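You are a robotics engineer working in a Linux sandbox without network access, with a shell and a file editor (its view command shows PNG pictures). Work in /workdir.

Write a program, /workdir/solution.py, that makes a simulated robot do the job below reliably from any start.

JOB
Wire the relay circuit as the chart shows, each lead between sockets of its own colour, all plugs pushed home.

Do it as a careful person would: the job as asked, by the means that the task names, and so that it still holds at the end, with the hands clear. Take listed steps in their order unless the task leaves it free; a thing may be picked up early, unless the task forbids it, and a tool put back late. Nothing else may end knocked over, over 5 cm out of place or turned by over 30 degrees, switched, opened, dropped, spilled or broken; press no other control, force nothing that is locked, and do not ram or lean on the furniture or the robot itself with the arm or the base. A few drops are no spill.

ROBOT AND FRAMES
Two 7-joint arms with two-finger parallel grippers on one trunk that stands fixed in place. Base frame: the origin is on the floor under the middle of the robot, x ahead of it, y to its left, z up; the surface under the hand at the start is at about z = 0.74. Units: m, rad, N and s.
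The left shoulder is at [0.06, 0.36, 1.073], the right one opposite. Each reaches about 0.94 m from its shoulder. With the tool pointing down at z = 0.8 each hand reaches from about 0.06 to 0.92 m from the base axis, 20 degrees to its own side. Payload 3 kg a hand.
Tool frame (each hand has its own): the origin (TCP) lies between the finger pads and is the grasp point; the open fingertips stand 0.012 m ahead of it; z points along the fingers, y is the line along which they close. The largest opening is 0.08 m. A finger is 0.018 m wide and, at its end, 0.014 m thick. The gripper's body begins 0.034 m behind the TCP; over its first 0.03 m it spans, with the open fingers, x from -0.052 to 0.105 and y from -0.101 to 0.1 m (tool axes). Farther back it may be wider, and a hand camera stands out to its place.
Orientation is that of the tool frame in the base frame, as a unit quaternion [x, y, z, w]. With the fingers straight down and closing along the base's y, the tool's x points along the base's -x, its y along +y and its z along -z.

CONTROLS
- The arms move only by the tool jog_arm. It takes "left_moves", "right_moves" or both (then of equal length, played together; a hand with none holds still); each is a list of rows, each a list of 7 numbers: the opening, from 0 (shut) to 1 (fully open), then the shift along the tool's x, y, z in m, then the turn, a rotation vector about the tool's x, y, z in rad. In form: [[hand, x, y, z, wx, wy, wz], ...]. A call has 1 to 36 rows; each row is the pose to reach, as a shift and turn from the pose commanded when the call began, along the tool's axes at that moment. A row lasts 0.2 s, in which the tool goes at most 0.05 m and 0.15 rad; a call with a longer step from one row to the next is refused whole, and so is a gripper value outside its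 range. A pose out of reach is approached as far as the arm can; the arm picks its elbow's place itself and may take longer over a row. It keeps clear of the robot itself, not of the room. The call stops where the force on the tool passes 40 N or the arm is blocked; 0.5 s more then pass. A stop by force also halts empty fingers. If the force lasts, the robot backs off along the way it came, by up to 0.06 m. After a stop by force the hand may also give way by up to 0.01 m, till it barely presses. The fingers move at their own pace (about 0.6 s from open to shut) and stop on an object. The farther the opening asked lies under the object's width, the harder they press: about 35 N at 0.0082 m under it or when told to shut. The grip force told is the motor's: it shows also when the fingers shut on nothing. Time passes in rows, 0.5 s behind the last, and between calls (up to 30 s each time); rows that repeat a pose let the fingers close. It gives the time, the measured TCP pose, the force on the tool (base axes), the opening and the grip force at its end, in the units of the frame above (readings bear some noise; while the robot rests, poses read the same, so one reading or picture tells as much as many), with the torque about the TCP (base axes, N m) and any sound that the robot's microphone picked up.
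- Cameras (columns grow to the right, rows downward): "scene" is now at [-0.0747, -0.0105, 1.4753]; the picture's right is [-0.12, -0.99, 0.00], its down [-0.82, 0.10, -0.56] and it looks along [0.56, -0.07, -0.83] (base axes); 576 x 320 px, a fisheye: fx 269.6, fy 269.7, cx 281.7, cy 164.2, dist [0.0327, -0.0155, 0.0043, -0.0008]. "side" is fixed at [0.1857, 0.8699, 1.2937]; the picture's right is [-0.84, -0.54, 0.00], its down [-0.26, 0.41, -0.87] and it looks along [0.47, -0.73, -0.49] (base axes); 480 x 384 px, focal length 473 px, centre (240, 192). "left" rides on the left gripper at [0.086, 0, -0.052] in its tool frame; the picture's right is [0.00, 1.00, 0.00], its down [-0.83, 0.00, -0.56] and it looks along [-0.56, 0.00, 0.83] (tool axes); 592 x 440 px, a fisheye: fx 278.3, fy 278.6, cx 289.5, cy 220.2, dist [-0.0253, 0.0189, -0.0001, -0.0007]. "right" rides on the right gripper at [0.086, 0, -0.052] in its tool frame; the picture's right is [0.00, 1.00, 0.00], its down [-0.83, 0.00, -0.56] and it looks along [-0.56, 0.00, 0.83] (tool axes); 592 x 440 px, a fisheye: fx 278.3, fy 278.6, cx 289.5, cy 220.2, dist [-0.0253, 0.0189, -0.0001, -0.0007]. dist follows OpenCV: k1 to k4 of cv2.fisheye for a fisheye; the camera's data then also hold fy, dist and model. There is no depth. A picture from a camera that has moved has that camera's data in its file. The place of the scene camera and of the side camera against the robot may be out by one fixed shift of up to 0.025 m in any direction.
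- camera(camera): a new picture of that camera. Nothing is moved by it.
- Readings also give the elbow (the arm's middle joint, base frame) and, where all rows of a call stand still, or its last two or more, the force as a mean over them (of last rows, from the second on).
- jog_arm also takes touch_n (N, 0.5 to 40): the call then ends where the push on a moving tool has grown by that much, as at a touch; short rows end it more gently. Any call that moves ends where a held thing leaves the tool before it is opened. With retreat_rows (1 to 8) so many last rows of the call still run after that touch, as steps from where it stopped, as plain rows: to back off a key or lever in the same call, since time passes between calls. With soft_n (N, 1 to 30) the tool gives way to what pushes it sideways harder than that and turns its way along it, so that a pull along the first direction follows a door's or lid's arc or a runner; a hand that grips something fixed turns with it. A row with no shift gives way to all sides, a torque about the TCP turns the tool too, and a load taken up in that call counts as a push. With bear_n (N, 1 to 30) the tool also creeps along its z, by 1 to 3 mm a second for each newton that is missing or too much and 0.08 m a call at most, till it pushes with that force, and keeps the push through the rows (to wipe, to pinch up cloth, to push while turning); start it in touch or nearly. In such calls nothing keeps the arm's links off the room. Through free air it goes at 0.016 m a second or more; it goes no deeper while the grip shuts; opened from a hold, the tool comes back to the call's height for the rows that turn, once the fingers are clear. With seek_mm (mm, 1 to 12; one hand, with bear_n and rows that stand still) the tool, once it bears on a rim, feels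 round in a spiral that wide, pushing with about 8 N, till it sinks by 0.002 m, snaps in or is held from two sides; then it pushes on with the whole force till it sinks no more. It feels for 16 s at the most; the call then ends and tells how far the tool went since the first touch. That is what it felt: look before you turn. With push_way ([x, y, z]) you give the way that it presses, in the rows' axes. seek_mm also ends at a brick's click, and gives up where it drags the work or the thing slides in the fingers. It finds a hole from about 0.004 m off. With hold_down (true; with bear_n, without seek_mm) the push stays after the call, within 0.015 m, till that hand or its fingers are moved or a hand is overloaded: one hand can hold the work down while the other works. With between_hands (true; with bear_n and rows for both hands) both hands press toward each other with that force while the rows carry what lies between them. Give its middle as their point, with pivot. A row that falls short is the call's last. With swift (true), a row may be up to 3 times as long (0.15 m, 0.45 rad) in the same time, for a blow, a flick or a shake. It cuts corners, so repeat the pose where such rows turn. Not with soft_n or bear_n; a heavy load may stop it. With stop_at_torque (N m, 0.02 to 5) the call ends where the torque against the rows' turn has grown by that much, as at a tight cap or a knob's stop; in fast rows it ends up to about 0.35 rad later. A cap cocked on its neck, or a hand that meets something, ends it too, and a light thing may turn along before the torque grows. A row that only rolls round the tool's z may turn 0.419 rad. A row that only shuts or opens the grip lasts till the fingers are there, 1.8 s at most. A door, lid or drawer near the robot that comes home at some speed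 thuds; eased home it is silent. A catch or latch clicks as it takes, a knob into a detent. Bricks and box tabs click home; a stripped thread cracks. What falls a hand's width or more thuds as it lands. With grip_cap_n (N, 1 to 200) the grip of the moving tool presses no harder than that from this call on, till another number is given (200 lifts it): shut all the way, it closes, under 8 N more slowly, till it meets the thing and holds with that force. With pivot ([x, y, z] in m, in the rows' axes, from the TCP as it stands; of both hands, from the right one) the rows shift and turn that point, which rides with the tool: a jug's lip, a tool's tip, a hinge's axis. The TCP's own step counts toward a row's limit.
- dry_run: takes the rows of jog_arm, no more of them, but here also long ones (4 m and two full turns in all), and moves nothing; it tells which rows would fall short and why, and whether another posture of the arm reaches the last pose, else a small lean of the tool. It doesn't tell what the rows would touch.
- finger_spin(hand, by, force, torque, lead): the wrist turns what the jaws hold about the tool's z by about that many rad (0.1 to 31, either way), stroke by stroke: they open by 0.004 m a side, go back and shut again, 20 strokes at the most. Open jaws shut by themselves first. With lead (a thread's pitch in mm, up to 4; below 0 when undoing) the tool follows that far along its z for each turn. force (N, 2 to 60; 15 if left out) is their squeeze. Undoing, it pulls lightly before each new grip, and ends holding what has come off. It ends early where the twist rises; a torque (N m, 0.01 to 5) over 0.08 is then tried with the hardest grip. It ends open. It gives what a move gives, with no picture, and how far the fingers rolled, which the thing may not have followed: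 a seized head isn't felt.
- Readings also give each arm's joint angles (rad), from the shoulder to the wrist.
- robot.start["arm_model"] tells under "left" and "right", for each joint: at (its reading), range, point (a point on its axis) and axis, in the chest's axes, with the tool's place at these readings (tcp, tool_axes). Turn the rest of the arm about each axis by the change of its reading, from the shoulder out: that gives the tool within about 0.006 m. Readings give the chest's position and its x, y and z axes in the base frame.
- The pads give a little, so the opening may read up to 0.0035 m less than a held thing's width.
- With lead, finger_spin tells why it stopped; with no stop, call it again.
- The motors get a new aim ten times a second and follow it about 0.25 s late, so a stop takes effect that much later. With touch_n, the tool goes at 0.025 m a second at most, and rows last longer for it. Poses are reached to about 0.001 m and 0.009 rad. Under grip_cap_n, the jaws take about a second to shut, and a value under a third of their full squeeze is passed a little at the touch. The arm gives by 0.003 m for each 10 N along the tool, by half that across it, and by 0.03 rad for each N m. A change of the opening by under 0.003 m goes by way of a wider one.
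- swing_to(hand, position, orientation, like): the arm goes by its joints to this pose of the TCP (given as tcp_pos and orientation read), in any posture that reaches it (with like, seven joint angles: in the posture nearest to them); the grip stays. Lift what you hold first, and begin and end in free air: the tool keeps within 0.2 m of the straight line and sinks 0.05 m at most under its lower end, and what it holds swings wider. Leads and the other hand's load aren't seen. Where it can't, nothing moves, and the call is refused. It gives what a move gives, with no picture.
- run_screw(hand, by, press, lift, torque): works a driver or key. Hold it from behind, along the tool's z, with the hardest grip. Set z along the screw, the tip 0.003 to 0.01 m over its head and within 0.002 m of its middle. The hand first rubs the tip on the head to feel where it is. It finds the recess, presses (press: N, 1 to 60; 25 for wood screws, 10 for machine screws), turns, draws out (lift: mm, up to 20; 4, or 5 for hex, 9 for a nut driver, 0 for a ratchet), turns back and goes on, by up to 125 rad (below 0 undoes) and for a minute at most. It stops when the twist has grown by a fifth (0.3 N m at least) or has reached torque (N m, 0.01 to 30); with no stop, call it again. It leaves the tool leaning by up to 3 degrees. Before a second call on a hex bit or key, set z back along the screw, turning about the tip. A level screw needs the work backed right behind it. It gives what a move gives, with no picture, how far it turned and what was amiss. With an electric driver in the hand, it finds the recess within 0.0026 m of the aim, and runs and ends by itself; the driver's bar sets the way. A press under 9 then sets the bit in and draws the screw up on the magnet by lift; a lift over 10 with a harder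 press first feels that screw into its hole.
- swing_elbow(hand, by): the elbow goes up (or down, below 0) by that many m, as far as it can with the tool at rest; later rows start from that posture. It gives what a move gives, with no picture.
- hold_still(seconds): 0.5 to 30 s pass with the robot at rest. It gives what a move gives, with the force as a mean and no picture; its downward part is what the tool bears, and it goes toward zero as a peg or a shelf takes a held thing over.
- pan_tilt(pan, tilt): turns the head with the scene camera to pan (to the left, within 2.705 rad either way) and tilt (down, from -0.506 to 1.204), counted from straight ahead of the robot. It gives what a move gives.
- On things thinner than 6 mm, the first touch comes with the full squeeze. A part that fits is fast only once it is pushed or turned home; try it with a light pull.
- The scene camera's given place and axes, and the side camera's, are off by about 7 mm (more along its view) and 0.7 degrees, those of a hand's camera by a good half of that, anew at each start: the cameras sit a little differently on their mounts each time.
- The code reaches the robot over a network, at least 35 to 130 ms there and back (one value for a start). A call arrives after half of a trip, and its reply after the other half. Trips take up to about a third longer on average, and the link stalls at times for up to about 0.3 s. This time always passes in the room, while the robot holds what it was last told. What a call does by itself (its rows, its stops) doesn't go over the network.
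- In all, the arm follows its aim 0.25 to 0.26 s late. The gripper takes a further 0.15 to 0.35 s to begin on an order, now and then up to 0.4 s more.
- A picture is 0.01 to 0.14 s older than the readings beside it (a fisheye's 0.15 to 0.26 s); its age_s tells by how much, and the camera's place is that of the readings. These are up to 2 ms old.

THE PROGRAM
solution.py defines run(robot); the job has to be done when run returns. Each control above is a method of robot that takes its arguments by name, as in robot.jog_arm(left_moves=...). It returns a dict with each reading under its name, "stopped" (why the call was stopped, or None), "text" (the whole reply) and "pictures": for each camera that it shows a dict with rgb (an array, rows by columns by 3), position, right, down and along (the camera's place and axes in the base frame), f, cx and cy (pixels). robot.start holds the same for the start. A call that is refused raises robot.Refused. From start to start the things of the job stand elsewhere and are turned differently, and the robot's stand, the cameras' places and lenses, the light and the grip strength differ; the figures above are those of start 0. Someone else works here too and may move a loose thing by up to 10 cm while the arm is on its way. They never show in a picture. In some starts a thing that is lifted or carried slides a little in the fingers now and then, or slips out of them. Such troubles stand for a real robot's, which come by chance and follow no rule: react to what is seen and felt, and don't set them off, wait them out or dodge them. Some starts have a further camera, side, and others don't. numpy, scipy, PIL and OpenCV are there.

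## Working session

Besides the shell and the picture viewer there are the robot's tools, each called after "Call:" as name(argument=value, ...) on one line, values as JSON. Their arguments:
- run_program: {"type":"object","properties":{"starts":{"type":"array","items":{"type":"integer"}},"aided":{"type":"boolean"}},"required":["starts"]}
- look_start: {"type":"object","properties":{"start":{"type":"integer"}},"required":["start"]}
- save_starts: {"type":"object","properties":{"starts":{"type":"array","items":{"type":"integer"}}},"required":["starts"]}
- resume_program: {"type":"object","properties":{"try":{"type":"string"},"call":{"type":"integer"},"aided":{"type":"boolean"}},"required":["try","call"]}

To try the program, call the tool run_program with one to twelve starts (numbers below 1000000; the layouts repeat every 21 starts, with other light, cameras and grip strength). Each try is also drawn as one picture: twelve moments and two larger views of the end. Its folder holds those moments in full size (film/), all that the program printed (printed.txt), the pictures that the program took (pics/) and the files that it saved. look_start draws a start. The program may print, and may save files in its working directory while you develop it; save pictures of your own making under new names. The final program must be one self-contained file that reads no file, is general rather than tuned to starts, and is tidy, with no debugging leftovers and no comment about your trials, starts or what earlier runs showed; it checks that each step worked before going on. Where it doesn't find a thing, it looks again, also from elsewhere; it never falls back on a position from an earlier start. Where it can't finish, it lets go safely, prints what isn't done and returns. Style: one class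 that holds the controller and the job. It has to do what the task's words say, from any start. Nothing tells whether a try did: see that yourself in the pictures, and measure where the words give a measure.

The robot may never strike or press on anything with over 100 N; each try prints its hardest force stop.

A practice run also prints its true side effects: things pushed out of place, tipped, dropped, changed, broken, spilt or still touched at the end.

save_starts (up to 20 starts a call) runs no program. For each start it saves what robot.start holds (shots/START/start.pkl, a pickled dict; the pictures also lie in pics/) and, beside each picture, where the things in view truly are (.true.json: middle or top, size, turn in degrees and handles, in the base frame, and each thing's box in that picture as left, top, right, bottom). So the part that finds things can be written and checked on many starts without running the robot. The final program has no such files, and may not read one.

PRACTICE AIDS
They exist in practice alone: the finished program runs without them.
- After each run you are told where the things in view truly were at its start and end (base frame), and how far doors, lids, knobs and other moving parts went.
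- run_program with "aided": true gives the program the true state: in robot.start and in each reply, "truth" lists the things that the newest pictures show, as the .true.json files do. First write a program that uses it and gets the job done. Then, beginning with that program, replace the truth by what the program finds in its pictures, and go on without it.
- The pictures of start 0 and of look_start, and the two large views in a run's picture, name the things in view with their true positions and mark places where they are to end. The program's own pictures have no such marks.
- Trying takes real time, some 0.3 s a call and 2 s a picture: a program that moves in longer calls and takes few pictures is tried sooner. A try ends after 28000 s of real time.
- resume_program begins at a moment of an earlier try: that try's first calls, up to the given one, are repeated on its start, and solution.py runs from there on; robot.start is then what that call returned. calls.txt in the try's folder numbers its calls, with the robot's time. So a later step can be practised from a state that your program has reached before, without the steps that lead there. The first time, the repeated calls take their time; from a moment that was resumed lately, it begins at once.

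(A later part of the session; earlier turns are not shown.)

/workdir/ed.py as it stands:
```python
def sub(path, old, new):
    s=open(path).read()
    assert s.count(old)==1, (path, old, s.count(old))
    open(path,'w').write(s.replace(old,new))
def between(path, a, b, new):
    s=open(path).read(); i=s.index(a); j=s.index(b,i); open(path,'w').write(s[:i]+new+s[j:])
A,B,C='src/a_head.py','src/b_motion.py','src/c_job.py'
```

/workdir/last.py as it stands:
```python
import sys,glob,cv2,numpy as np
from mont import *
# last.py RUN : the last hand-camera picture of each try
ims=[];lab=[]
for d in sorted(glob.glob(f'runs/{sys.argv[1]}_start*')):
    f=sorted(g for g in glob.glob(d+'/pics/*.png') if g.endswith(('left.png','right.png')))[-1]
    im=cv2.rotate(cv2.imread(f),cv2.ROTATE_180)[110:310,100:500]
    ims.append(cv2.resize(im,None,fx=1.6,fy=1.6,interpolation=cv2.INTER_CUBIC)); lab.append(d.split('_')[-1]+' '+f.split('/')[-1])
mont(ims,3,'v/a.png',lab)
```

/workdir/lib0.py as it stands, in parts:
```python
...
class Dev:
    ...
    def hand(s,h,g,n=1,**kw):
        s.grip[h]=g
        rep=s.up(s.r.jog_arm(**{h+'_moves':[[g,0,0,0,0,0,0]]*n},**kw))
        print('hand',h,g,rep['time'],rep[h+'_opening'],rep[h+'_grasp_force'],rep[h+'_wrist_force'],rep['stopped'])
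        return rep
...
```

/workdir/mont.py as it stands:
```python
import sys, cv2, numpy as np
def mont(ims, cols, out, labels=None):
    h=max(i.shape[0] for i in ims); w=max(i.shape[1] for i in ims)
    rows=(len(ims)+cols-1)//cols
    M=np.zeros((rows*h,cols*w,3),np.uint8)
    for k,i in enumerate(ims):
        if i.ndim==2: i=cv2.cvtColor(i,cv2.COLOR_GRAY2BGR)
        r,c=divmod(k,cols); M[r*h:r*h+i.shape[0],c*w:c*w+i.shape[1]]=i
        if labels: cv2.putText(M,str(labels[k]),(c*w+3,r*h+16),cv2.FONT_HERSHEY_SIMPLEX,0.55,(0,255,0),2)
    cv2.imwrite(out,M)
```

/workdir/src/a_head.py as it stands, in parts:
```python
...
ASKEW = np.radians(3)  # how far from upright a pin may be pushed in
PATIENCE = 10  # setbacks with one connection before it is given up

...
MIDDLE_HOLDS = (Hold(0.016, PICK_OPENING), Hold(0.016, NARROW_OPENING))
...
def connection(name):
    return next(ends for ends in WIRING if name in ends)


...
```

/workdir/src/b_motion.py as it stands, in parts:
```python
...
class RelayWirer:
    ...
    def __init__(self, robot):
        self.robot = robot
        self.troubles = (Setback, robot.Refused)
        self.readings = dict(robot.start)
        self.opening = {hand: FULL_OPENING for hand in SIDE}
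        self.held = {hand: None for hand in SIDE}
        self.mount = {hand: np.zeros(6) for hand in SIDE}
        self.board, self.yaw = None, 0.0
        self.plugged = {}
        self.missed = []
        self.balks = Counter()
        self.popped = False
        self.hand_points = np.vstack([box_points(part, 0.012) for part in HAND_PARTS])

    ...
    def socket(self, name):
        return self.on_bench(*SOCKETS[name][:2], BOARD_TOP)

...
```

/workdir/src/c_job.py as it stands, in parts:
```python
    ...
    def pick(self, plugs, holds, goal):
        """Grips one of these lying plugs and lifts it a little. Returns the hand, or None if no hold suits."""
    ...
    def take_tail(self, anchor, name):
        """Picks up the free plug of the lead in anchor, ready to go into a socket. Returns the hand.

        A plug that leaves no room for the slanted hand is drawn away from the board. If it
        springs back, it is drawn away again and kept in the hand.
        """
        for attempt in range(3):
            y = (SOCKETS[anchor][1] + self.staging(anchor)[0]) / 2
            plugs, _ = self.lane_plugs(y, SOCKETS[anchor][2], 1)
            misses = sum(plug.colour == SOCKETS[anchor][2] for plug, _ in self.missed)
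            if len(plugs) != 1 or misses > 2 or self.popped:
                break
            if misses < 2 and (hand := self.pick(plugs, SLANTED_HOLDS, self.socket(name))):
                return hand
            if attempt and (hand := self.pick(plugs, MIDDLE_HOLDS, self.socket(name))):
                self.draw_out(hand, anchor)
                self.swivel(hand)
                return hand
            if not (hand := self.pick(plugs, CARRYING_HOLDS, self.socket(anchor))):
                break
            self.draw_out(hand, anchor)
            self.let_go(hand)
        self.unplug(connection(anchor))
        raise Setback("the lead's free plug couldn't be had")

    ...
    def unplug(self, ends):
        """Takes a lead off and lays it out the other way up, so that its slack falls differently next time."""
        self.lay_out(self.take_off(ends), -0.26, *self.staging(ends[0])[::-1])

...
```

View /workdir/v/a.png

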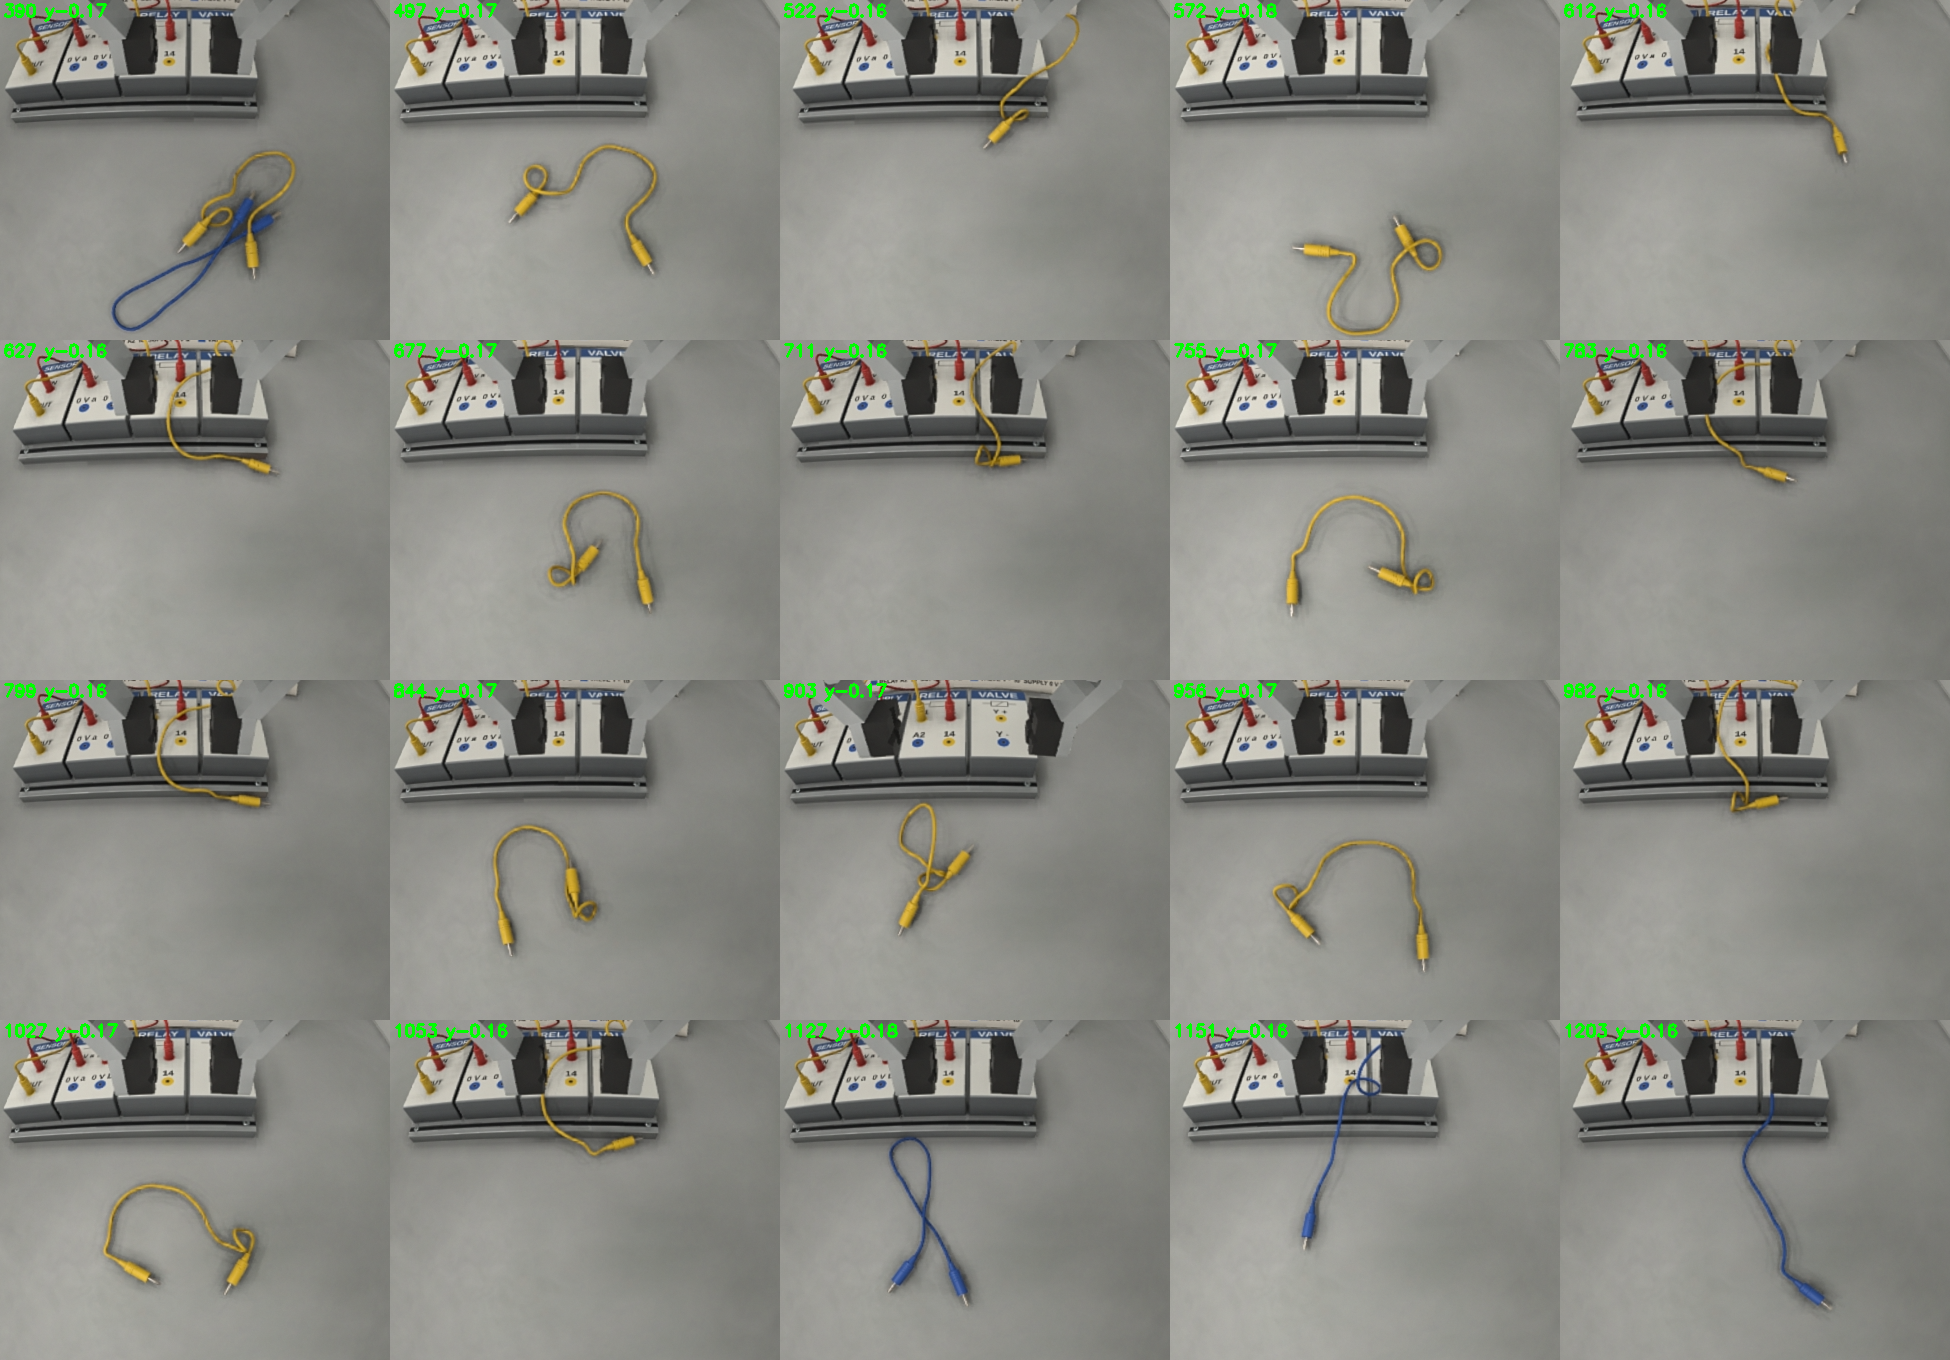

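```bash
cd /workdir; cat > p1.py <<'EOF'
from ed import *
sub(B,'''        self.balks = Counter()
''','''        self.balks = Counter()
        self.springy = set()
''')
sub(C,'''            if attempt and (hand := self.pick(plugs, MIDDLE_HOLDS, self.socket(name))):
''','''            if (attempt or anchor in self.springy) and (hand := self.pick(plugs, MIDDLE_HOLDS, self.socket(name))):
''')
sub(C,'''        self.unplug(connection(anchor))
        raise''','''        self.springy.add(anchor)
        self.unplug(connection(anchor))
        raise''')
sub(C,'''        springs back, it is drawn away again and kept in the hand.
''','''        springs back, or has done so before, it is kept in the hand once it is drawn away.
''')
sub(A,'PATIENCE = 10','PATIENCE = 15')
EOF
PYTHONPATH=. python3 p1.py; mkdir -p old/v10; cp src/*.py old/v10/; cat src/a_head.py src/b_motion.py src/c_job.py > solution.py; python3 -c "import solution; print(solution.run)"; awk 'length>120' solution.py; diff old/final_v9.py solution.py; python3 -c "
print([(s,s%21) for s in (25200,27301,29403,31505,33609,35711,37814,39915,42016,44120)])"
```

```text
<function run at 0x7f648e90efc0>
87c87
< PATIENCE = 10  # setbacks with one connection before it is given up
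---
> PATIENCE = 15  # setbacks with one connection before it is given up
490a491
>         self.springy = set()
1075c1076
<         springs back, it is drawn away again and kept in the hand.
---
>         springs back, or has done so before, it is kept in the hand once it is drawn away.
1085c1086
<             if attempt and (hand := self.pick(plugs, MIDDLE_HOLDS, self.socket(name))):
---
>             if (attempt or anchor in self.springy) and (hand := self.pick(plugs, MIDDLE_HOLDS, self.socket(name))):
1092a1094
>         self.springy.add(anchor)
[(25200, 0), (27301, 1), (29403, 3), (31505, 5), (33609, 9), (35711, 11), (37814, 14), (39915, 15), (42016, 16), (44120, 20)]
```

Call:
run_program(starts=[33609,35711,44120,25200,27301,29403,31505,37814,39915,42016], aided=false)

```text
start 33609: the program ran to its end; ended at 2623 s after 1603 calls; force stops 0; side effects: yellow lead a on the floor; yellow lead b on the floor; picture: runs/031_start33609/film.png
truly, at the start (base frame, m): red lead middle [0.767, 0.438, 0.743]; red plug middle [0.655, 0.385, 0.746], turned 124.0 degrees; red plug middle [0.676, 0.354, 0.746], turned 124.0 degrees; yellow lead middle [0.615, 0.247, 0.743]; yellow plug middle [0.493, 0.223, 0.746], turned 110.0 degrees; yellow plug middle [0.506, 0.187, 0.746], turned 110.0 degrees; blue lead middle [0.608, 0.038, 0.806]; blue plug middle [0.518, 0.081, 0.746], turned 91.0 degrees; blue plug middle [0.519, 0.044, 0.746], turned 91.0 degrees; red lead middle [0.634, -0.31, 0.743]; red plug middle [0.521, -0.257, 0.746], turned 78.0 degrees; red plug middle [0.513, -0.294, 0.746], turned 78.0 degrees; yellow lead middle [0.806, -0.405, 0.743]; yellow plug middle [0.68, -0.4, 0.746], turned 111.0 degrees; yellow plug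 middle [0.693, -0.436, 0.746], turned 111.0 degrees; blue lead middle [0.677, -0.543, 0.743]
truly, at the end (base frame, m): red lead middle [0.682, 0.046, 0.832]; red plug middle [0.671, 0.061, 0.812], turned -134.0 degrees; red plug middle [0.671, -0.012, 0.812], turned 95.0 degrees; yellow lead middle [0.209, 0.301, 0.005]; yellow plug middle [0.292, 0.195, 0.007], turned 75.0 degrees; yellow plug middle [0.195, 0.23, 0.009], turned 59.0 degrees; blue lead middle [0.664, -0.123, 0.857]; blue plug middle [0.621, -0.054, 0.812], turned 57.0 degrees; blue plug middle [0.621, -0.221, 0.812], turned -45.0 degrees; red lead middle [0.734, -0.094, 0.836]; red plug middle [0.671, -0.054, 0.812], turned -101.0 degrees; red plug middle [0.671, -0.148, 0.812], turned 90.0 degrees; yellow lead middle [0.616, -0.063, 0.823]; yellow plug middle [0.621, 0.061, 0.813], turned -144.0 degrees; yellow plug middle [0.671, -0.106, 0.812], turned 10.0 degrees; blue lead middle [0.612, -0.121, 0.844]
VALVE Y- to SUPPLY 0V b: a plug slipped out of the right hand
RELAY A2 to SUPPLY 0V a: the plug didn't go home in SUPPLY 0V a
RELAY A2 to SUPPLY 0V a: the plug sits badly in the fingers
RELAY A2 to SUPPLY 0V a: the plug didn't go home in SUPPLY 0V a
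RELAY A1 to SENSOR OUT: the fingers met something above the bench
RELAY A1 to SENSOR OUT: a plug can't be gripped where it was seen
VALVE Y+ to RELAY 14: no loose yellow plug is to be seen
VALVE Y+ to RELAY 14: no loose yellow plug is to be seen
VALVE Y+ to RELAY 14: no loose yellow plug is to be seen
VALVE Y+ to RELAY 14: no loose yellow plug is to be seen
VALVE Y+ to RELAY 14: no loose yellow plug is to be seen
VALVE Y+ to RELAY 14: no loose yellow plug is to be seen
VALVE Y+ to RELAY 14: no loose yellow plug is to be seen
VALVE Y+ to RELAY 14: no loose yellow plug is to be seen
VALVE Y+ to RELAY 14: no loose yellow plug is to be seen
VALVE Y+ to RELAY 14: no loose yellow plug is to be seen
VALVE Y+ to RELAY 14: no loose yellow plug is to be seen
VALVE Y+ to RELAY 14: no loose yellow plug is to be seen
VALVE Y+ to RELAY 14: no loose yellow plug is to be seen
VALVE Y+ to RELAY 14: no loose yellow plug is to be seen
VALVE Y+ to RELAY 14: no loose yellow plug is to be seen
Not done: VALVE Y+ to RELAY 14

start 35711: the program ran to its end; ended at 1039 s after 665 calls; force stops 0; side effects: none; picture: runs/031_start35711/film.png
truly, at the start (base frame, m): red lead middle [0.619, 0.292, 0.743]; red plug middle [0.502, 0.33, 0.746], turned 77.0 degrees; red plug middle [0.494, 0.293, 0.746], turned 77.0 degrees; yellow lead middle [0.738, 0.232, 0.743]; yellow plug middle [0.619, 0.264, 0.746], turned 84.0 degrees; yellow plug middle [0.614, 0.226, 0.746], turned 84.0 degrees; blue lead middle [0.605, 0.137, 0.743]; blue plug middle [0.486, 0.121, 0.746], turned 96.0 degrees; blue plug middle [0.49, 0.084, 0.746], turned 96.0 degrees; red lead middle [0.592, -0.299, 0.743]; red plug middle [0.509, -0.209, 0.746], turned 51.0 degrees; red plug middle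 [0.485, -0.239, 0.746], turned 51.0 degrees; yellow lead middle [0.783, -0.385, 0.747]; yellow plug middle [0.715, -0.368, 0.747], turned 107.0 degrees; yellow plug middle [0.725, -0.405, 0.746], turned 105.0 degrees; blue lead middle [0.672, -0.379, 0.744]
truly, at the end (base frame, m): red lead middle [0.733, 0.037, 0.816]; red plug middle [0.671, 0.061, 0.812], turned 109.0 degrees; red plug middle [0.671, -0.012, 0.812], turned 98.0 degrees; yellow lead middle [0.71, -0.009, 0.829]; yellow plug middle [0.621, 0.061, 0.812], turned 91.0 degrees; yellow plug middle [0.671, -0.106, 0.812], turned 99.0 degrees; blue lead middle [0.691, -0.126, 0.853]; blue plug middle [0.621, -0.054, 0.812], turned 78.0 degrees; blue plug middle [0.621, -0.221, 0.812], turned 109.0 degrees; red lead middle [0.733, -0.092, 0.818]; red plug middle [0.671, -0.054, 0.812], turned 88.0 degrees; red plug middle [0.671, -0.148, 0.812], turned 97.0 degrees; yellow lead middle [0.606, -0.22, 0.841]; yellow plug middle [0.621, -0.148, 0.812], turned 146.0 degrees; yellow plug middle [0.671, -0.221, 0.812], turned 77.0 degrees; blue lead middle [0.611, -0.11, 0.855]
SUPPLY 24V a to SENSOR IN: the fingers met something above the bench
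RELAY A2 to SUPPLY 0V a: the fingers met something above the bench
All six leads are plugged in.

start 44120: the program ran to its end; ended at 914 s after 605 calls; force stops 0; side effects: none; picture: runs/031_start44120/film.png
truly, at the start (base frame, m): red lead middle [0.644, 0.344, 0.743]; red plug middle [0.533, 0.363, 0.746], turned 69.0 degrees; red plug middle [0.52, 0.328, 0.746], turned 69.0 degrees; yellow lead middle [0.724, 0.297, 0.743]; yellow plug middle [0.603, 0.323, 0.746], turned 87.0 degrees; yellow plug middle [0.601, 0.285, 0.746], turned 87.0 degrees; blue lead middle [0.607, 0.234, 0.743]; blue plug middle [0.485, 0.203, 0.746], turned 121.0 degrees; blue plug middle [0.504, 0.171, 0.746], turned 121.0 degrees; red lead middle [0.564, -0.231, 0.743]; red plug middle [0.489, -0.13, 0.746], turned 65.0 degrees; red plug middle [0.473, -0.164, 0.746], turned 65.0 degrees; yellow lead middle [0.59, -0.397, 0.743]; yellow plug middle [0.494, -0.319, 0.746], turned 60.0 degrees; yellow plug middle [0.475, -0.351, 0.746], turned 60.0 degrees; blue lead middle [0.795, -0.517, 0.743]
truly, at the end (base frame, m): red lead middle [0.723, 0.114, 0.818]; red plug middle [0.671, 0.111, 0.812], turned 82.0 degrees; red plug middle [0.671, 0.038, 0.812], turned 109.0 degrees; yellow lead middle [0.669, -0.114, 0.846]; yellow plug middle [0.621, -0.098, 0.812], turned -125.0 degrees; yellow plug middle [0.671, -0.171, 0.812], turned 99.0 degrees; blue lead middle [0.625, -0.062, 0.861]; blue plug middle [0.621, 0.038, 0.812], turned -97.0 degrees; blue plug middle [0.621, -0.056, 0.812], turned 80.0 degrees; red lead middle [0.647, -0.089, 0.826]; red plug middle [0.671, -0.004, 0.812], turned -109.0 degrees; red plug middle [0.671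, -0.098, 0.812], turned 76.0 degrees; yellow lead middle [0.705, 0.033, 0.841]; yellow plug middle [0.621, 0.111, 0.812], turned -79.0 degrees; yellow plug middle [0.671, -0.056, 0.812], turned 96.0 degrees; blue lead middle [0.69, -0.096, 0.865]
All six leads are plugged in.

start 25200: the program ran to its end; ended at 1233 s after 761 calls; force stops 1, the hardest at 40 N; side effects: none; picture: runs/031_start25200/film.png
truly, at the start (base frame, m): red lead middle [0.698, 0.469, 0.743]; red plug middle [0.586, 0.516, 0.746], turned 81.0 degrees; red plug middle [0.571, 0.48, 0.746], turned 75.0 degrees; yellow lead middle [0.809, 0.432, 0.744]; yellow plug middle [0.694, 0.459, 0.747], turned 89.0 degrees; yellow plug middle [0.681, 0.427, 0.746], turned 85.0 degrees; blue lead middle [0.709, 0.325, 0.743]; blue plug middle [0.588, 0.353, 0.746], turned 86.0 degrees; blue plug middle [0.585, 0.316, 0.746], turned 86.0 degrees; red lead middle [0.609, -0.23, 0.743]; red plug middle [0.506, -0.162, 0.746], turned 65.0 degrees; red plug middle [0.49, -0.196, 0.746], turned 65.0 degrees; yellow lead middle [0.625, -0.326, 0.743]; yellow plug middle [0.52, -0.261, 0.746], turned 67.0 degrees; yellow plug middle [0.505, -0.296, 0.746], turned 67.0 degrees; blue lead middle [0.837, -0.405, 0.743]
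truly, at the end (base frame, m): red lead middle [0.735, 0.048, 0.826]; red plug middle [0.671, 0.096, 0.812], turned -56.0 degrees; red plug middle [0.671, 0.002, 0.812], turned 95.0 degrees; yellow lead middle [0.703, 0.008, 0.837]; yellow plug middle [0.621, 0.002, 0.812], turned 35.0 degrees; yellow plug middle [0.671, -0.071, 0.812], turned 97.0 degrees; blue lead middle [0.685, 0.102, 0.84]; blue plug middle [0.621, 0.138, 0.812], turned 40.0 degrees; blue plug middle [0.621, 0.044, 0.812], turned 107.0 degrees; red lead middle [0.682, 0.195, 0.828]; red plug middle [0.671, 0.211, 0.812], turned -125.0 degrees; red plug middle [0.671, 0.138, 0.812], turned 101.0 degrees; yellow lead middle [0.71, 0.141, 0.845]; yellow plug middle [0.621, 0.211, 0.812], turned -56.0 degrees; yellow plug middle [0.671, 0.044, 0.812], turned 100.0 degrees; blue lead middle [0.69, 0.013, 0.861]
SUPPLY 24V a to SENSOR IN: a plug slipped out of the right hand
VALVE Y+ to RELAY 14: the plug sits badly in the fingers
RELAY A2 to SUPPLY 0V a: the plug sits badly in the fingers
RELAY A2 to SUPPLY 0V a: the plug sits badly in the fingers
All six leads are plugged in.

start 27301: the program ran to its end; ended at 918 s after 566 calls; force stops 0; side effects: none; picture: runs/031_start27301/film.png
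truly, at the start (base frame, m): red lead middle [0.58, 0.329, 0.743]; red plug middle [0.456, 0.32, 0.746], turned 103.0 degrees; red plug middle [0.465, 0.283, 0.746], turned 103.0 degrees; yellow lead middle [0.817, 0.404, 0.743]; yellow plug middle [0.694, 0.419, 0.746], turned 92.0 degrees; yellow plug middle [0.695, 0.381, 0.746], turned 92.0 degrees; blue lead middle [0.655, 0.233, 0.743]; blue plug middle [0.542, 0.27, 0.746], turned 69.0 degrees; blue plug middle [0.529, 0.234, 0.746], turned 69.0 degrees; red lead middle [0.65, -0.26, 0.743]; red plug middle [0.55, -0.186, 0.746], turned 62.0 degrees; red plug middle [0.532, -0.219, 0.746], turned 62.0 degrees; yellow lead middle [0.79, -0.349, 0.743]; yellow plug middle [0.683, -0.286, 0.747], turned 68.0 degrees; yellow plug middle [0.669, -0.321, 0.746], turned 68.0 degrees; blue lead middle [0.728, -0.485, 0.743]
truly, at the end (base frame, m): red lead middle [0.676, 0.152, 0.829]; red plug middle [0.671, 0.161, 0.812], turned -125.0 degrees; red plug middle [0.671, 0.088, 0.812], turned 99.0 degrees; yellow lead middle [0.711, -0.054, 0.834]; yellow plug middle [0.621, -0.048, 0.812], turned 100.0 degrees; yellow plug middle [0.671, -0.121, 0.812], turned 92.0 degrees; blue lead middle [0.684, 0.051, 0.842]; blue plug middle [0.621, 0.088, 0.812], turned -103.0 degrees; blue plug middle [0.621, -0.006, 0.812], turned 102.0 degrees; red lead middle [0.731, -0.007, 0.824]; red plug middle [0.671, 0.046, 0.812], turned -122.0 degrees; red plug middle [0.671, -0.048, 0.812], turned 92.0 degrees; yellow lead middle [0.714, 0.093, 0.852]; yellow plug middle [0.621, 0.161, 0.812], turned 92.0 degrees; yellow plug middle [0.671, -0.006, 0.812], turned 103.0 degrees; blue lead middle [0.677, -0.04, 0.85]
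All six leads are plugged in.

start 29403: the program ran to its end; ended at 1153 s after 715 calls; force stops 0; side effects: none; picture: runs/031_start29403/film.png
truly, at the start (base frame, m): red lead middle [0.688, 0.408, 0.743]; red plug middle [0.575, 0.458, 0.746], turned 75.0 degrees; red plug middle [0.565, 0.421, 0.746], turned 75.0 degrees; yellow lead middle [0.641, 0.259, 0.743]; yellow plug middle [0.532, 0.311, 0.746], turned 73.0 degrees; yellow plug middle [0.516, 0.277, 0.746], turned 74.0 degrees; blue lead middle [0.607, 0.203, 0.746]; blue plug middle [0.547, 0.181, 0.746], turned 55.0 degrees; blue plug middle [0.525, 0.15, 0.746], turned 55.0 degrees; red lead middle [0.607, -0.159, 0.743]; red plug middle [0.541, -0.09, 0.746], turned 117.0 degrees; red plug middle [0.558, -0.124, 0.746], turned 117.0 degrees; yellow lead middle [0.752, -0.244, 0.743]; yellow plug middle [0.628, -0.249, 0.746], turned 101.0 degrees; yellow plug middle [0.635, -0.287, 0.746], turned 101.0 degrees; blue lead middle [0.795, -0.427, 0.743]
truly, at the end (base frame, m): red lead middle [0.786, 0.126, 0.833]; red plug middle [0.721, 0.161, 0.812], turned -100.0 degrees; red plug middle [0.721, 0.088, 0.812], turned 95.0 degrees; yellow lead middle [0.662, 0.046, 0.823]; yellow plug middle [0.671, 0.161, 0.812], turned -130.0 degrees; yellow plug middle [0.721, -0.006, 0.812], turned 89.0 degrees; blue lead middle [0.71, -0.011, 0.837]; blue plug middle [0.671, 0.046, 0.812], turned 148.0 degrees; blue plug middle [0.671, -0.121, 0.812], turned 106.0 degrees; red lead middle [0.668, 0.001, 0.817]; red plug middle [0.721, 0.046, 0.812], turned -96.0 degrees; red plug middle [0.721, -0.048, 0.812], turned 75.0 degrees; yellow lead middle [0.759, -0.052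, 0.835]; yellow plug middle [0.671, -0.048, 0.813], turned 77.0 degrees; yellow plug middle [0.721, -0.121, 0.812], turned 102.0 degrees; blue lead middle [0.645, -0.009, 0.848]
VALVE Y- to SUPPLY 0V b: the plug didn't go home in SUPPLY 0V b
All six leads are plugged in.

start 31505: the program ran to its end; ended at 1002 s after 619 calls; force stops 0; side effects: none; picture: runs/031_start31505/film.png
truly, at the start (base frame, m): red lead middle [0.621, 0.401, 0.743]; red plug middle [0.497, 0.394, 0.746], turned 101.0 degrees; red plug middle [0.503, 0.369, 0.746], turned 97.0 degrees; yellow lead middle [0.598, 0.33, 0.744]; yellow plug middle [0.492, 0.272, 0.746], turned 126.0 degrees; yellow plug middle [0.51, 0.239, 0.746], turned 130.0 degrees; blue lead middle [0.78, 0.223, 0.743]; blue plug middle [0.694, 0.253, 0.746], turned 75.0 degrees; blue plug middle [0.684, 0.217, 0.746], turned 75.0 degrees; red lead middle [0.82, -0.248, 0.743]; red plug middle [0.696, -0.254, 0.746], turned 102.0 degrees; red plug middle [0.704, -0.291, 0.746], turned 102.0 degrees; yellow lead middle [0.654, -0.323, 0.743]; yellow plug middle [0.528, -0.33, 0.746], turned 113.0 degrees; yellow plug middle [0.543, -0.365, 0.746], turned 113.0 degrees; blue lead middle [0.647, -0.452, 0.743]
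truly, at the end (base frame, m): red lead middle [0.734, -0.058, 0.823]; red plug middle [0.671, -0.004, 0.812], turned -79.0 degrees; red plug middle [0.671, -0.098, 0.812], turned 96.0 degrees; yellow lead middle [0.708, -0.106, 0.836]; yellow plug middle [0.621, -0.098, 0.812], turned 12.0 degrees; yellow plug middle [0.671, -0.171, 0.812], turned 100.0 degrees; blue lead middle [0.602, -0.064, 0.851]; blue plug middle [0.621, 0.038, 0.812], turned -76.0 degrees; blue plug middle [0.621, -0.056, 0.812], turned 91.0 degrees; red lead middle [0.701, 0.095, 0.837]; red plug middle [0.671, 0.111, 0.812], turned -129.0 degrees; red plug middle [0.671, 0.038, 0.812], turned 91.0 degrees; yellow lead middle [0.618, -0.009, 0.828]; yellow plug middle [0.621, 0.111, 0.812], turned -144.0 degrees; yellow plug middle [0.671, -0.056, 0.812], turned 82.0 degrees; blue lead middle [0.684, -0.09, 0.847]
All six leads are plugged in.

start 37814: the program ran to its end; ended at 1179 s after 712 calls; force stops 0; side effects: none; picture: runs/031_start37814/film.png
truly, at the start (base frame, m): red lead middle [0.761, 0.514, 0.743]; red plug middle [0.646, 0.469, 0.746], turned 120.0 degrees; red plug middle [0.665, 0.436, 0.746], turned 120.0 degrees; yellow lead middle [0.713, 0.265, 0.743]; yellow plug middle [0.59, 0.277, 0.746], turned 93.0 degrees; yellow plug middle [0.592, 0.239, 0.746], turned 93.0 degrees; blue lead middle [0.789, 0.244, 0.75]; blue plug middle [0.686, 0.301, 0.746], turned 58.0 degrees; blue plug middle [0.666, 0.269, 0.747], turned 58.0 degrees; red lead middle [0.662, -0.176, 0.743]; red plug middle [0.57, -0.092, 0.746], turned 81.0 degrees; red plug middle [0.564, -0.129, 0.746], turned 81.0 degrees; yellow lead middle [0.818, -0.315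, 0.743]; yellow plug middle [0.698, -0.285, 0.746], turned 85.0 degrees; yellow plug middle [0.694, -0.323, 0.746], turned 85.0 degrees; blue lead middle [0.671, -0.393, 0.743]
truly, at the end (base frame, m): red lead middle [0.834, 0.128, 0.815]; red plug middle [0.771, 0.161, 0.812], turned 102.0 degrees; red plug middle [0.771, 0.088, 0.812], turned 100.0 degrees; yellow lead middle [0.778, 0.091, 0.842]; yellow plug middle [0.721, 0.161, 0.812], turned -97.0 degrees; yellow plug middle [0.771, -0.006, 0.812], turned -179.0 degrees; blue lead middle [0.788, 0.066, 0.852]; blue plug middle [0.721, 0.088, 0.812], turned 81.0 degrees; blue plug middle [0.721, -0.006, 0.812], turned 116.0 degrees; red lead middle [0.747, -0.038, 0.826]; red plug middle [0.771, 0.046, 0.812], turned -90.0 degrees; red plug middle [0.771, -0.048, 0.812], turned 68.0 degrees; yellow lead middle [0.776, -0.062, 0.833]; yellow plug middle [0.721, -0.048, 0.812], turned -123.0 degrees; yellow plug middle [0.771, -0.121, 0.812], turned 102.0 degrees; blue lead middle [0.781, -0.052, 0.843]
RELAY A1 to SENSOR OUT: the plug didn't go home in RELAY A1
RELAY A1 to SENSOR OUT: the lead doesn't lie alone in front of the board
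All six leads are plugged in.

start 39915: the program ran to its end; ended at 1235 s after 750 calls; force stops 0; side effects: none; picture: runs/031_start39915/film.png
truly, at the start (base frame, m): red lead middle [0.662, 0.496, 0.743]; red plug middle [0.541, 0.523, 0.746], turned 86.0 degrees; red plug middle [0.538, 0.485, 0.746], turned 86.0 degrees; yellow lead middle [0.559, 0.196, 0.776]; yellow plug middle [0.473, 0.272, 0.746], turned 63.0 degrees; yellow plug middle [0.456, 0.238, 0.746], turned 63.0 degrees; blue lead middle [0.731, 0.38, 0.743]; blue plug middle [0.614, 0.339, 0.746], turned 118.0 degrees; blue plug middle [0.632, 0.305, 0.746], turned 118.0 degrees; red lead middle [0.587, -0.161, 0.744]; red plug middle [0.519, -0.069, 0.746], turned 95.0 degrees; red plug middle [0.523, -0.107, 0.746], turned 95.0 degrees; yellow lead middle [0.651, -0.254, 0.743]; yellow plug middle [0.532, -0.22, 0.746], turned 83.0 degrees; yellow plug middle [0.527, -0.257, 0.746], turned 83.0 degrees; blue lead middle [0.79, -0.352, 0.743]
truly, at the end (base frame, m): red lead middle [0.733, 0.184, 0.815]; red plug middle [0.671, 0.211, 0.812], turned 101.0 degrees; red plug middle [0.671, 0.138, 0.812], turned 102.0 degrees; yellow lead middle [0.667, 0.022, 0.85]; yellow plug middle [0.621, 0.002, 0.812], turned -56.0 degrees; yellow plug middle [0.671, -0.071, 0.812], turned 57.0 degrees; blue lead middle [0.584, 0.051, 0.83]; blue plug middle [0.621, 0.138, 0.812], turned -101.0 degrees; blue plug middle [0.621, 0.044, 0.812], turned 95.0 degrees; red lead middle [0.636, 0.037, 0.831]; red plug middle [0.671, 0.096, 0.812], turned 62.0 degrees; red plug middle [0.671, 0.002, 0.812], turned 70.0 degrees; yellow lead middle [0.708, 0.143, 0.83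]; yellow plug middle [0.621, 0.211, 0.812], turned 101.0 degrees; yellow plug middle [0.671, 0.044, 0.812], turned 98.0 degrees; blue lead middle [0.69, 0.015, 0.862]
VALVE Y+ to RELAY 14: the plug didn't go home in RELAY 14
RELAY A2 to SUPPLY 0V a: the left hand didn't get through: out of reach
All six leads are plugged in.

start 42016: the program ran to its end; ended at 905 s after 592 calls; force stops 0; side effects: none; picture: runs/031_start42016/film.png
truly, at the start (base frame, m): red lead middle [0.747, 0.44, 0.743]; red plug middle [0.635, 0.494, 0.746], turned 73.0 degrees; red plug middle [0.624, 0.458, 0.746], turned 73.0 degrees; yellow lead middle [0.643, 0.464, 0.748]; yellow plug middle [0.524, 0.432, 0.746], turned 115.0 degrees; yellow plug middle [0.541, 0.398, 0.746], turned 115.0 degrees; blue lead middle [0.648, 0.321, 0.743]; blue plug middle [0.525, 0.339, 0.746], turned 91.0 degrees; blue plug middle [0.525, 0.301, 0.746], turned 91.0 degrees; red lead middle [0.676, -0.157, 0.743]; red plug middle [0.552, -0.153, 0.746], turned 97.0 degrees; red plug middle [0.557, -0.191, 0.746], turned 97.0 degrees; yellow lead middle [0.619, -0.274, 0.743]; yellow plug middle [0.504, -0.229, 0.746], turned 77.0 degrees; yellow plug middle [0.495, -0.266, 0.746], turned 77.0 degrees; blue lead middle [0.762, -0.388, 0.743]
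truly, at the end (base frame, m): red lead middle [0.734, 0.05, 0.83]; red plug middle [0.671, 0.096, 0.812], turned -115.0 degrees; red plug middle [0.671, 0.002, 0.812], turned 95.0 degrees; yellow lead middle [0.704, -0.016, 0.843]; yellow plug middle [0.621, 0.002, 0.812], turned -119.0 degrees; yellow plug middle [0.671, -0.071, 0.812], turned 79.0 degrees; blue lead middle [0.685, -0.005, 0.867]; blue plug middle [0.621, 0.096, 0.812], turned 34.0 degrees; blue plug middle [0.621, -0.071, 0.812], turned 92.0 degrees; red lead middle [0.685, 0.19, 0.828]; red plug middle [0.671, 0.211, 0.812], turned -136.0 degrees; red plug middle [0.671, 0.138, 0.812], turned 87.0 degrees; yellow lead middle [0.706, 0.133, 0.856]; yellow plug middle [0.621, 0.211, 0.812], turned -131.0 degrees; yellow plug middle [0.671, 0.044, 0.812], turned 96.0 degrees; blue lead middle [0.597, 0.05, 0.83]
All six leads are plugged in.
```

```bash
cd /workdir; cmp solution.py runs/031_start42016/solution.py && echo same; python3 last.py 031; cp v/a.png v/end.png; cat > fl.py <<'EOF'
import sys,glob,cv2,json,numpy as np
from mont import *
ims=[];lab=[]
for f in sorted(glob.glob('runs/031_start33609/pics/*left.json'),key=lambda f:int(f.split('/')[-1].split('_')[0])):
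    n=int(f.split('/')[-1].split('_')[0]); j=json.load(open(f))
    if n<780 or 'position' not in j: continue
    p,a=j['position'],j['along']
    if p[0]<0.45 and a[2]<-0.7 and p[2]>1.0:
        ims.append(cv2.resize(cv2.rotate(cv2.imread(f[:-4]+'png'),cv2.ROTATE_180),None,fx=.7,fy=.7)); lab.append(f'{n} x{p[0]:.2f} y{p[1]:.2f}')
print(lab[:14]); mont(ims[:12],4,'v/a.png',lab[:12])
EOF
python3 fl.py; grep -c slipped runs/031*/printed.txt
```

```text
same
['1068 x0.36 y0.16', '1089 x0.36 y0.16', '1100 x0.36 y0.16', '1125 x0.36 y0.16', '1150 x0.36 y0.16', '1237 x0.36 y0.16', '1243 x0.37 y0.32', '1254 x0.36 y0.16', '1260 x0.37 y0.32', '1271 x0.36 y0.16', '1277 x0.37 y0.32', '1288 x0.36 y0.16', '1294 x0.37 y0.32', '1306 x0.36 y0.16']
runs/031_start25200/printed.txt:1
runs/031_start27301/printed.txt:0
runs/031_start29403/printed.txt:0
runs/031_start31505/printed.txt:0
runs/031_start33609/printed.txt:1
runs/031_start35711/printed.txt:0
runs/031_start37814/printed.txt:0
runs/031_start39915/printed.txt:0
runs/031_start42016/printed.txt:0
runs/031_start44120/printed.txt:0
```

View /workdir/v/end.png

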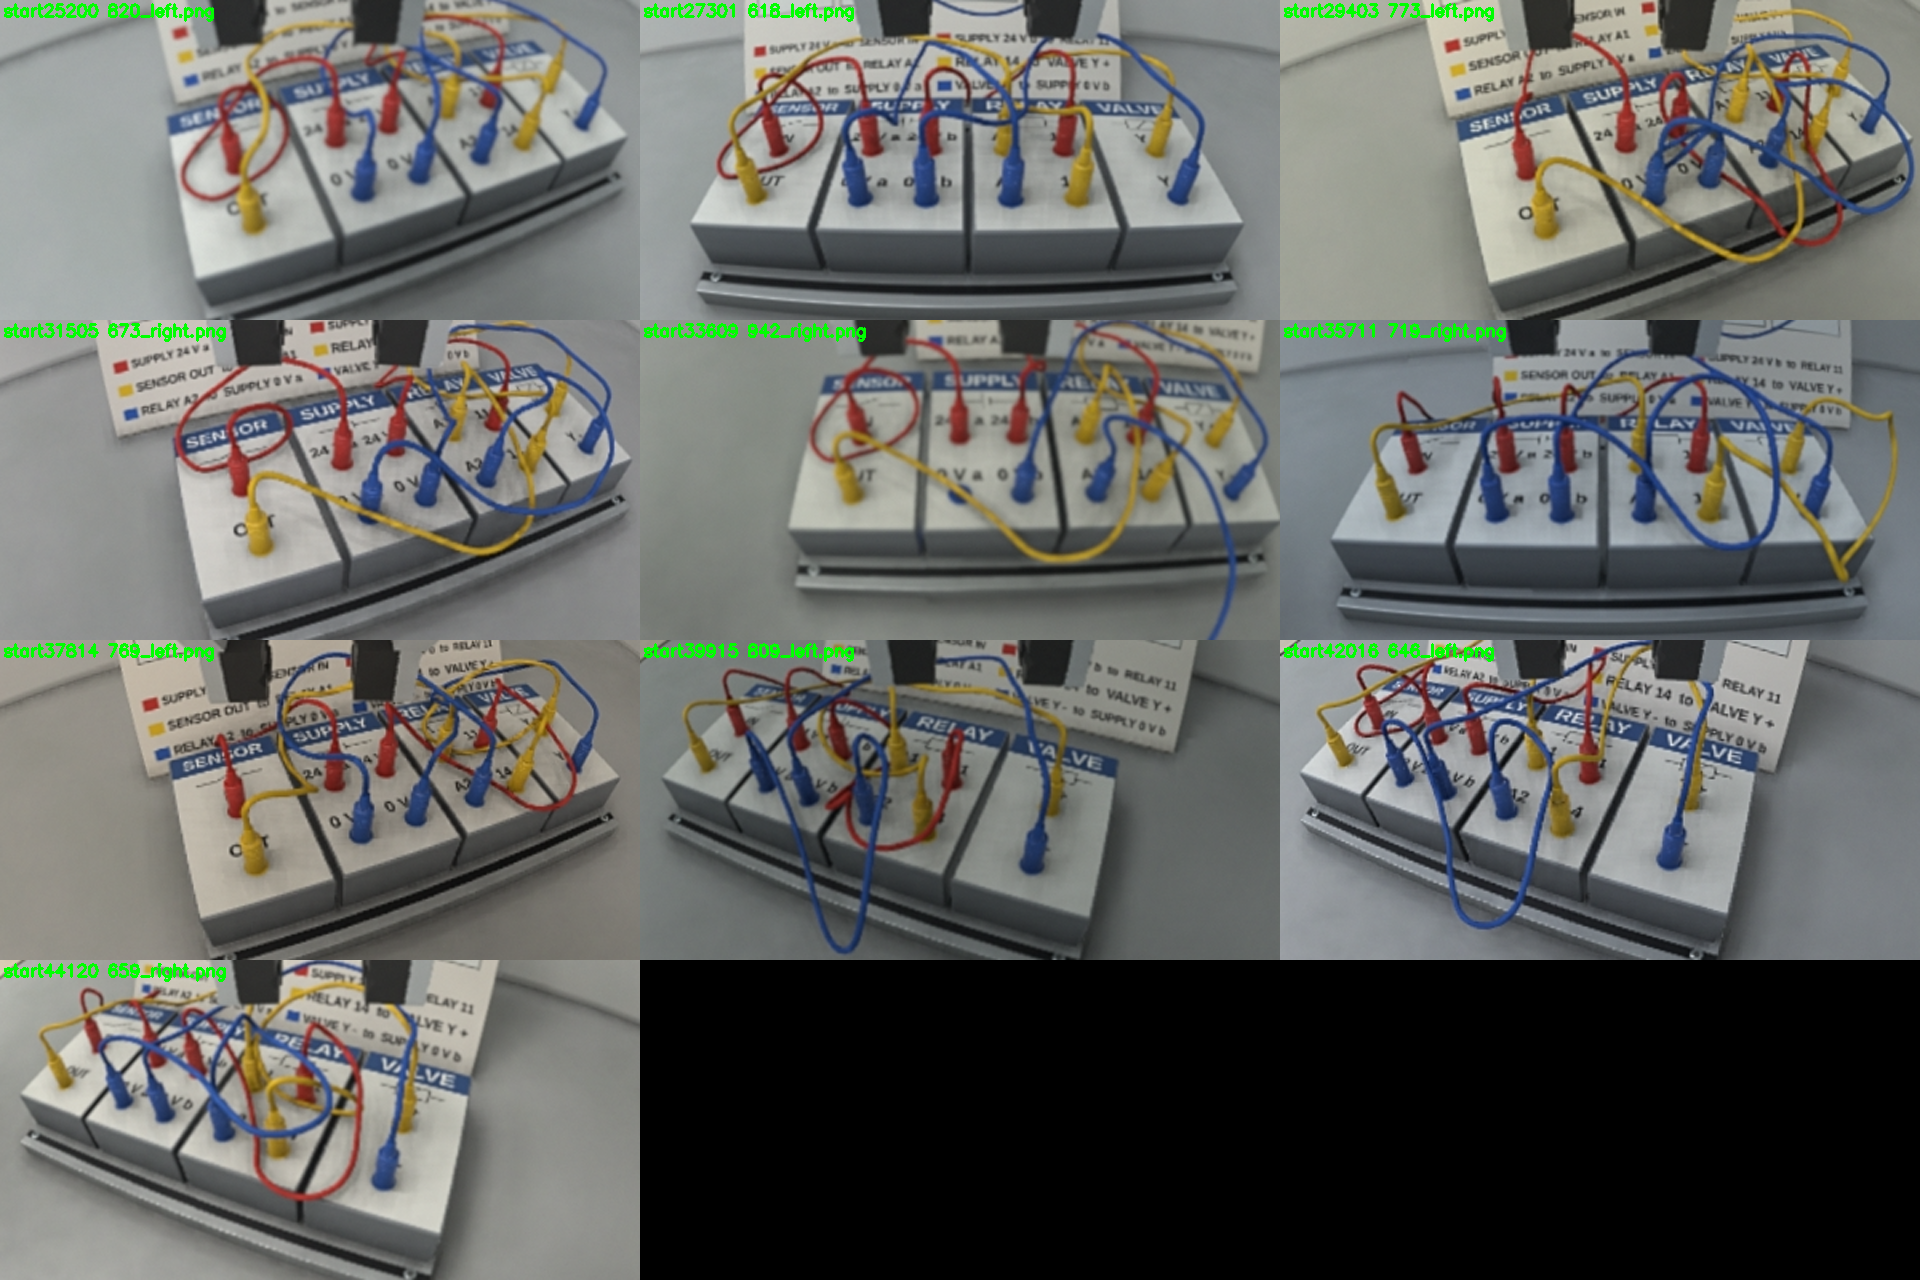

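View /workdir/v/a.png

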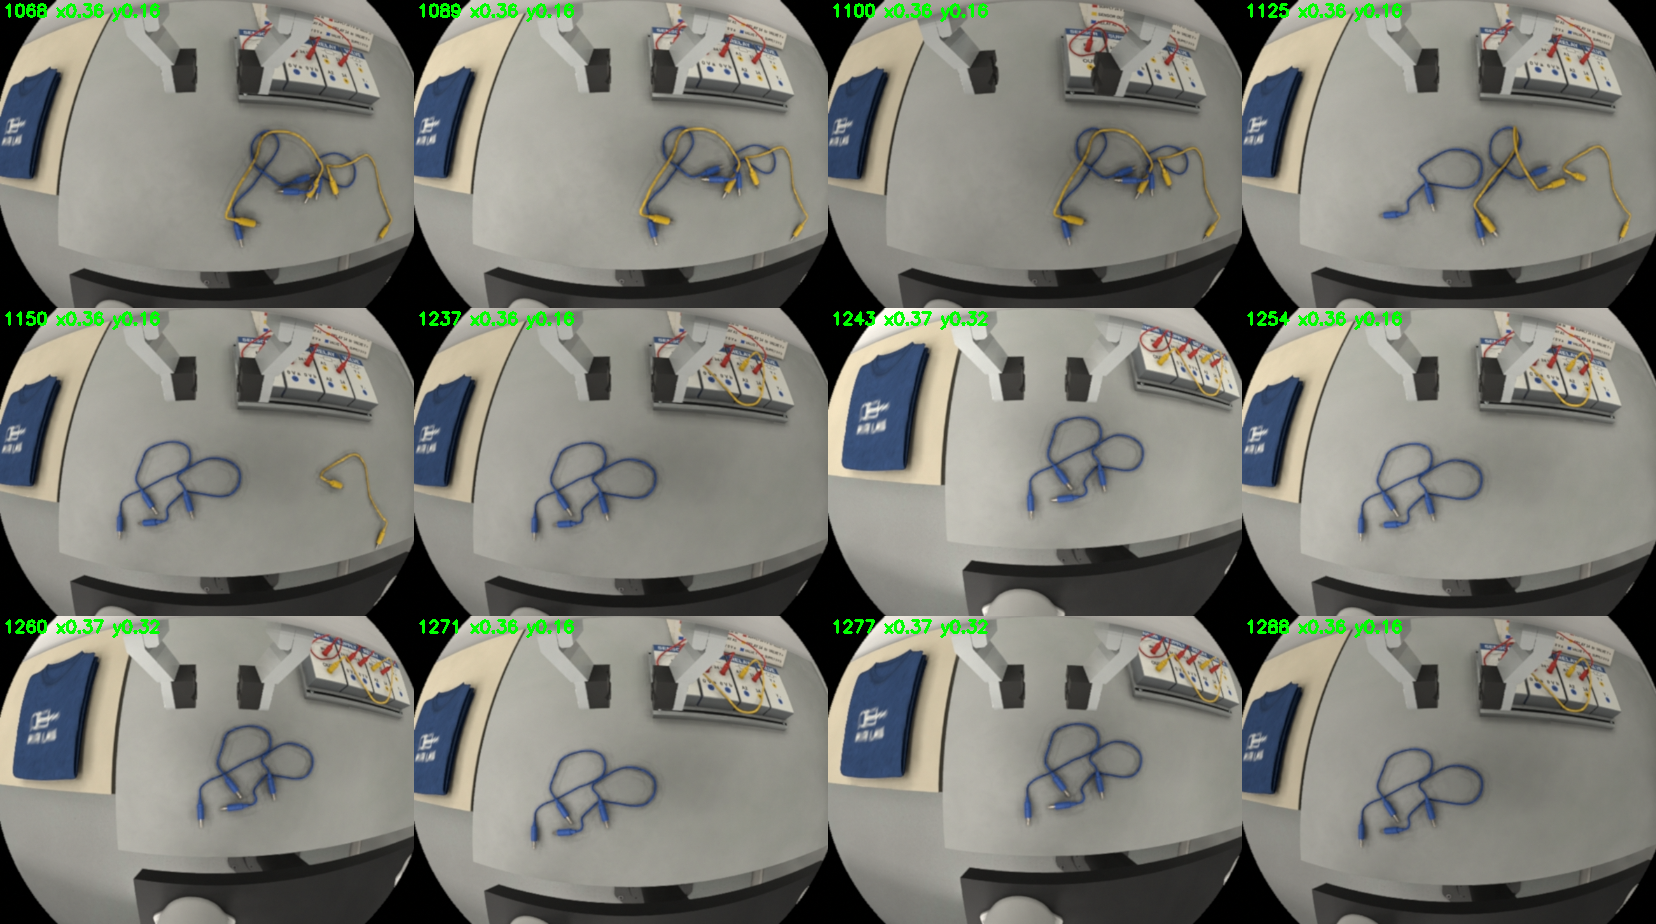

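```bash
cd /workdir; cmp solution.py runs/031_start42016/solution.py && echo same
```

```text
same
```

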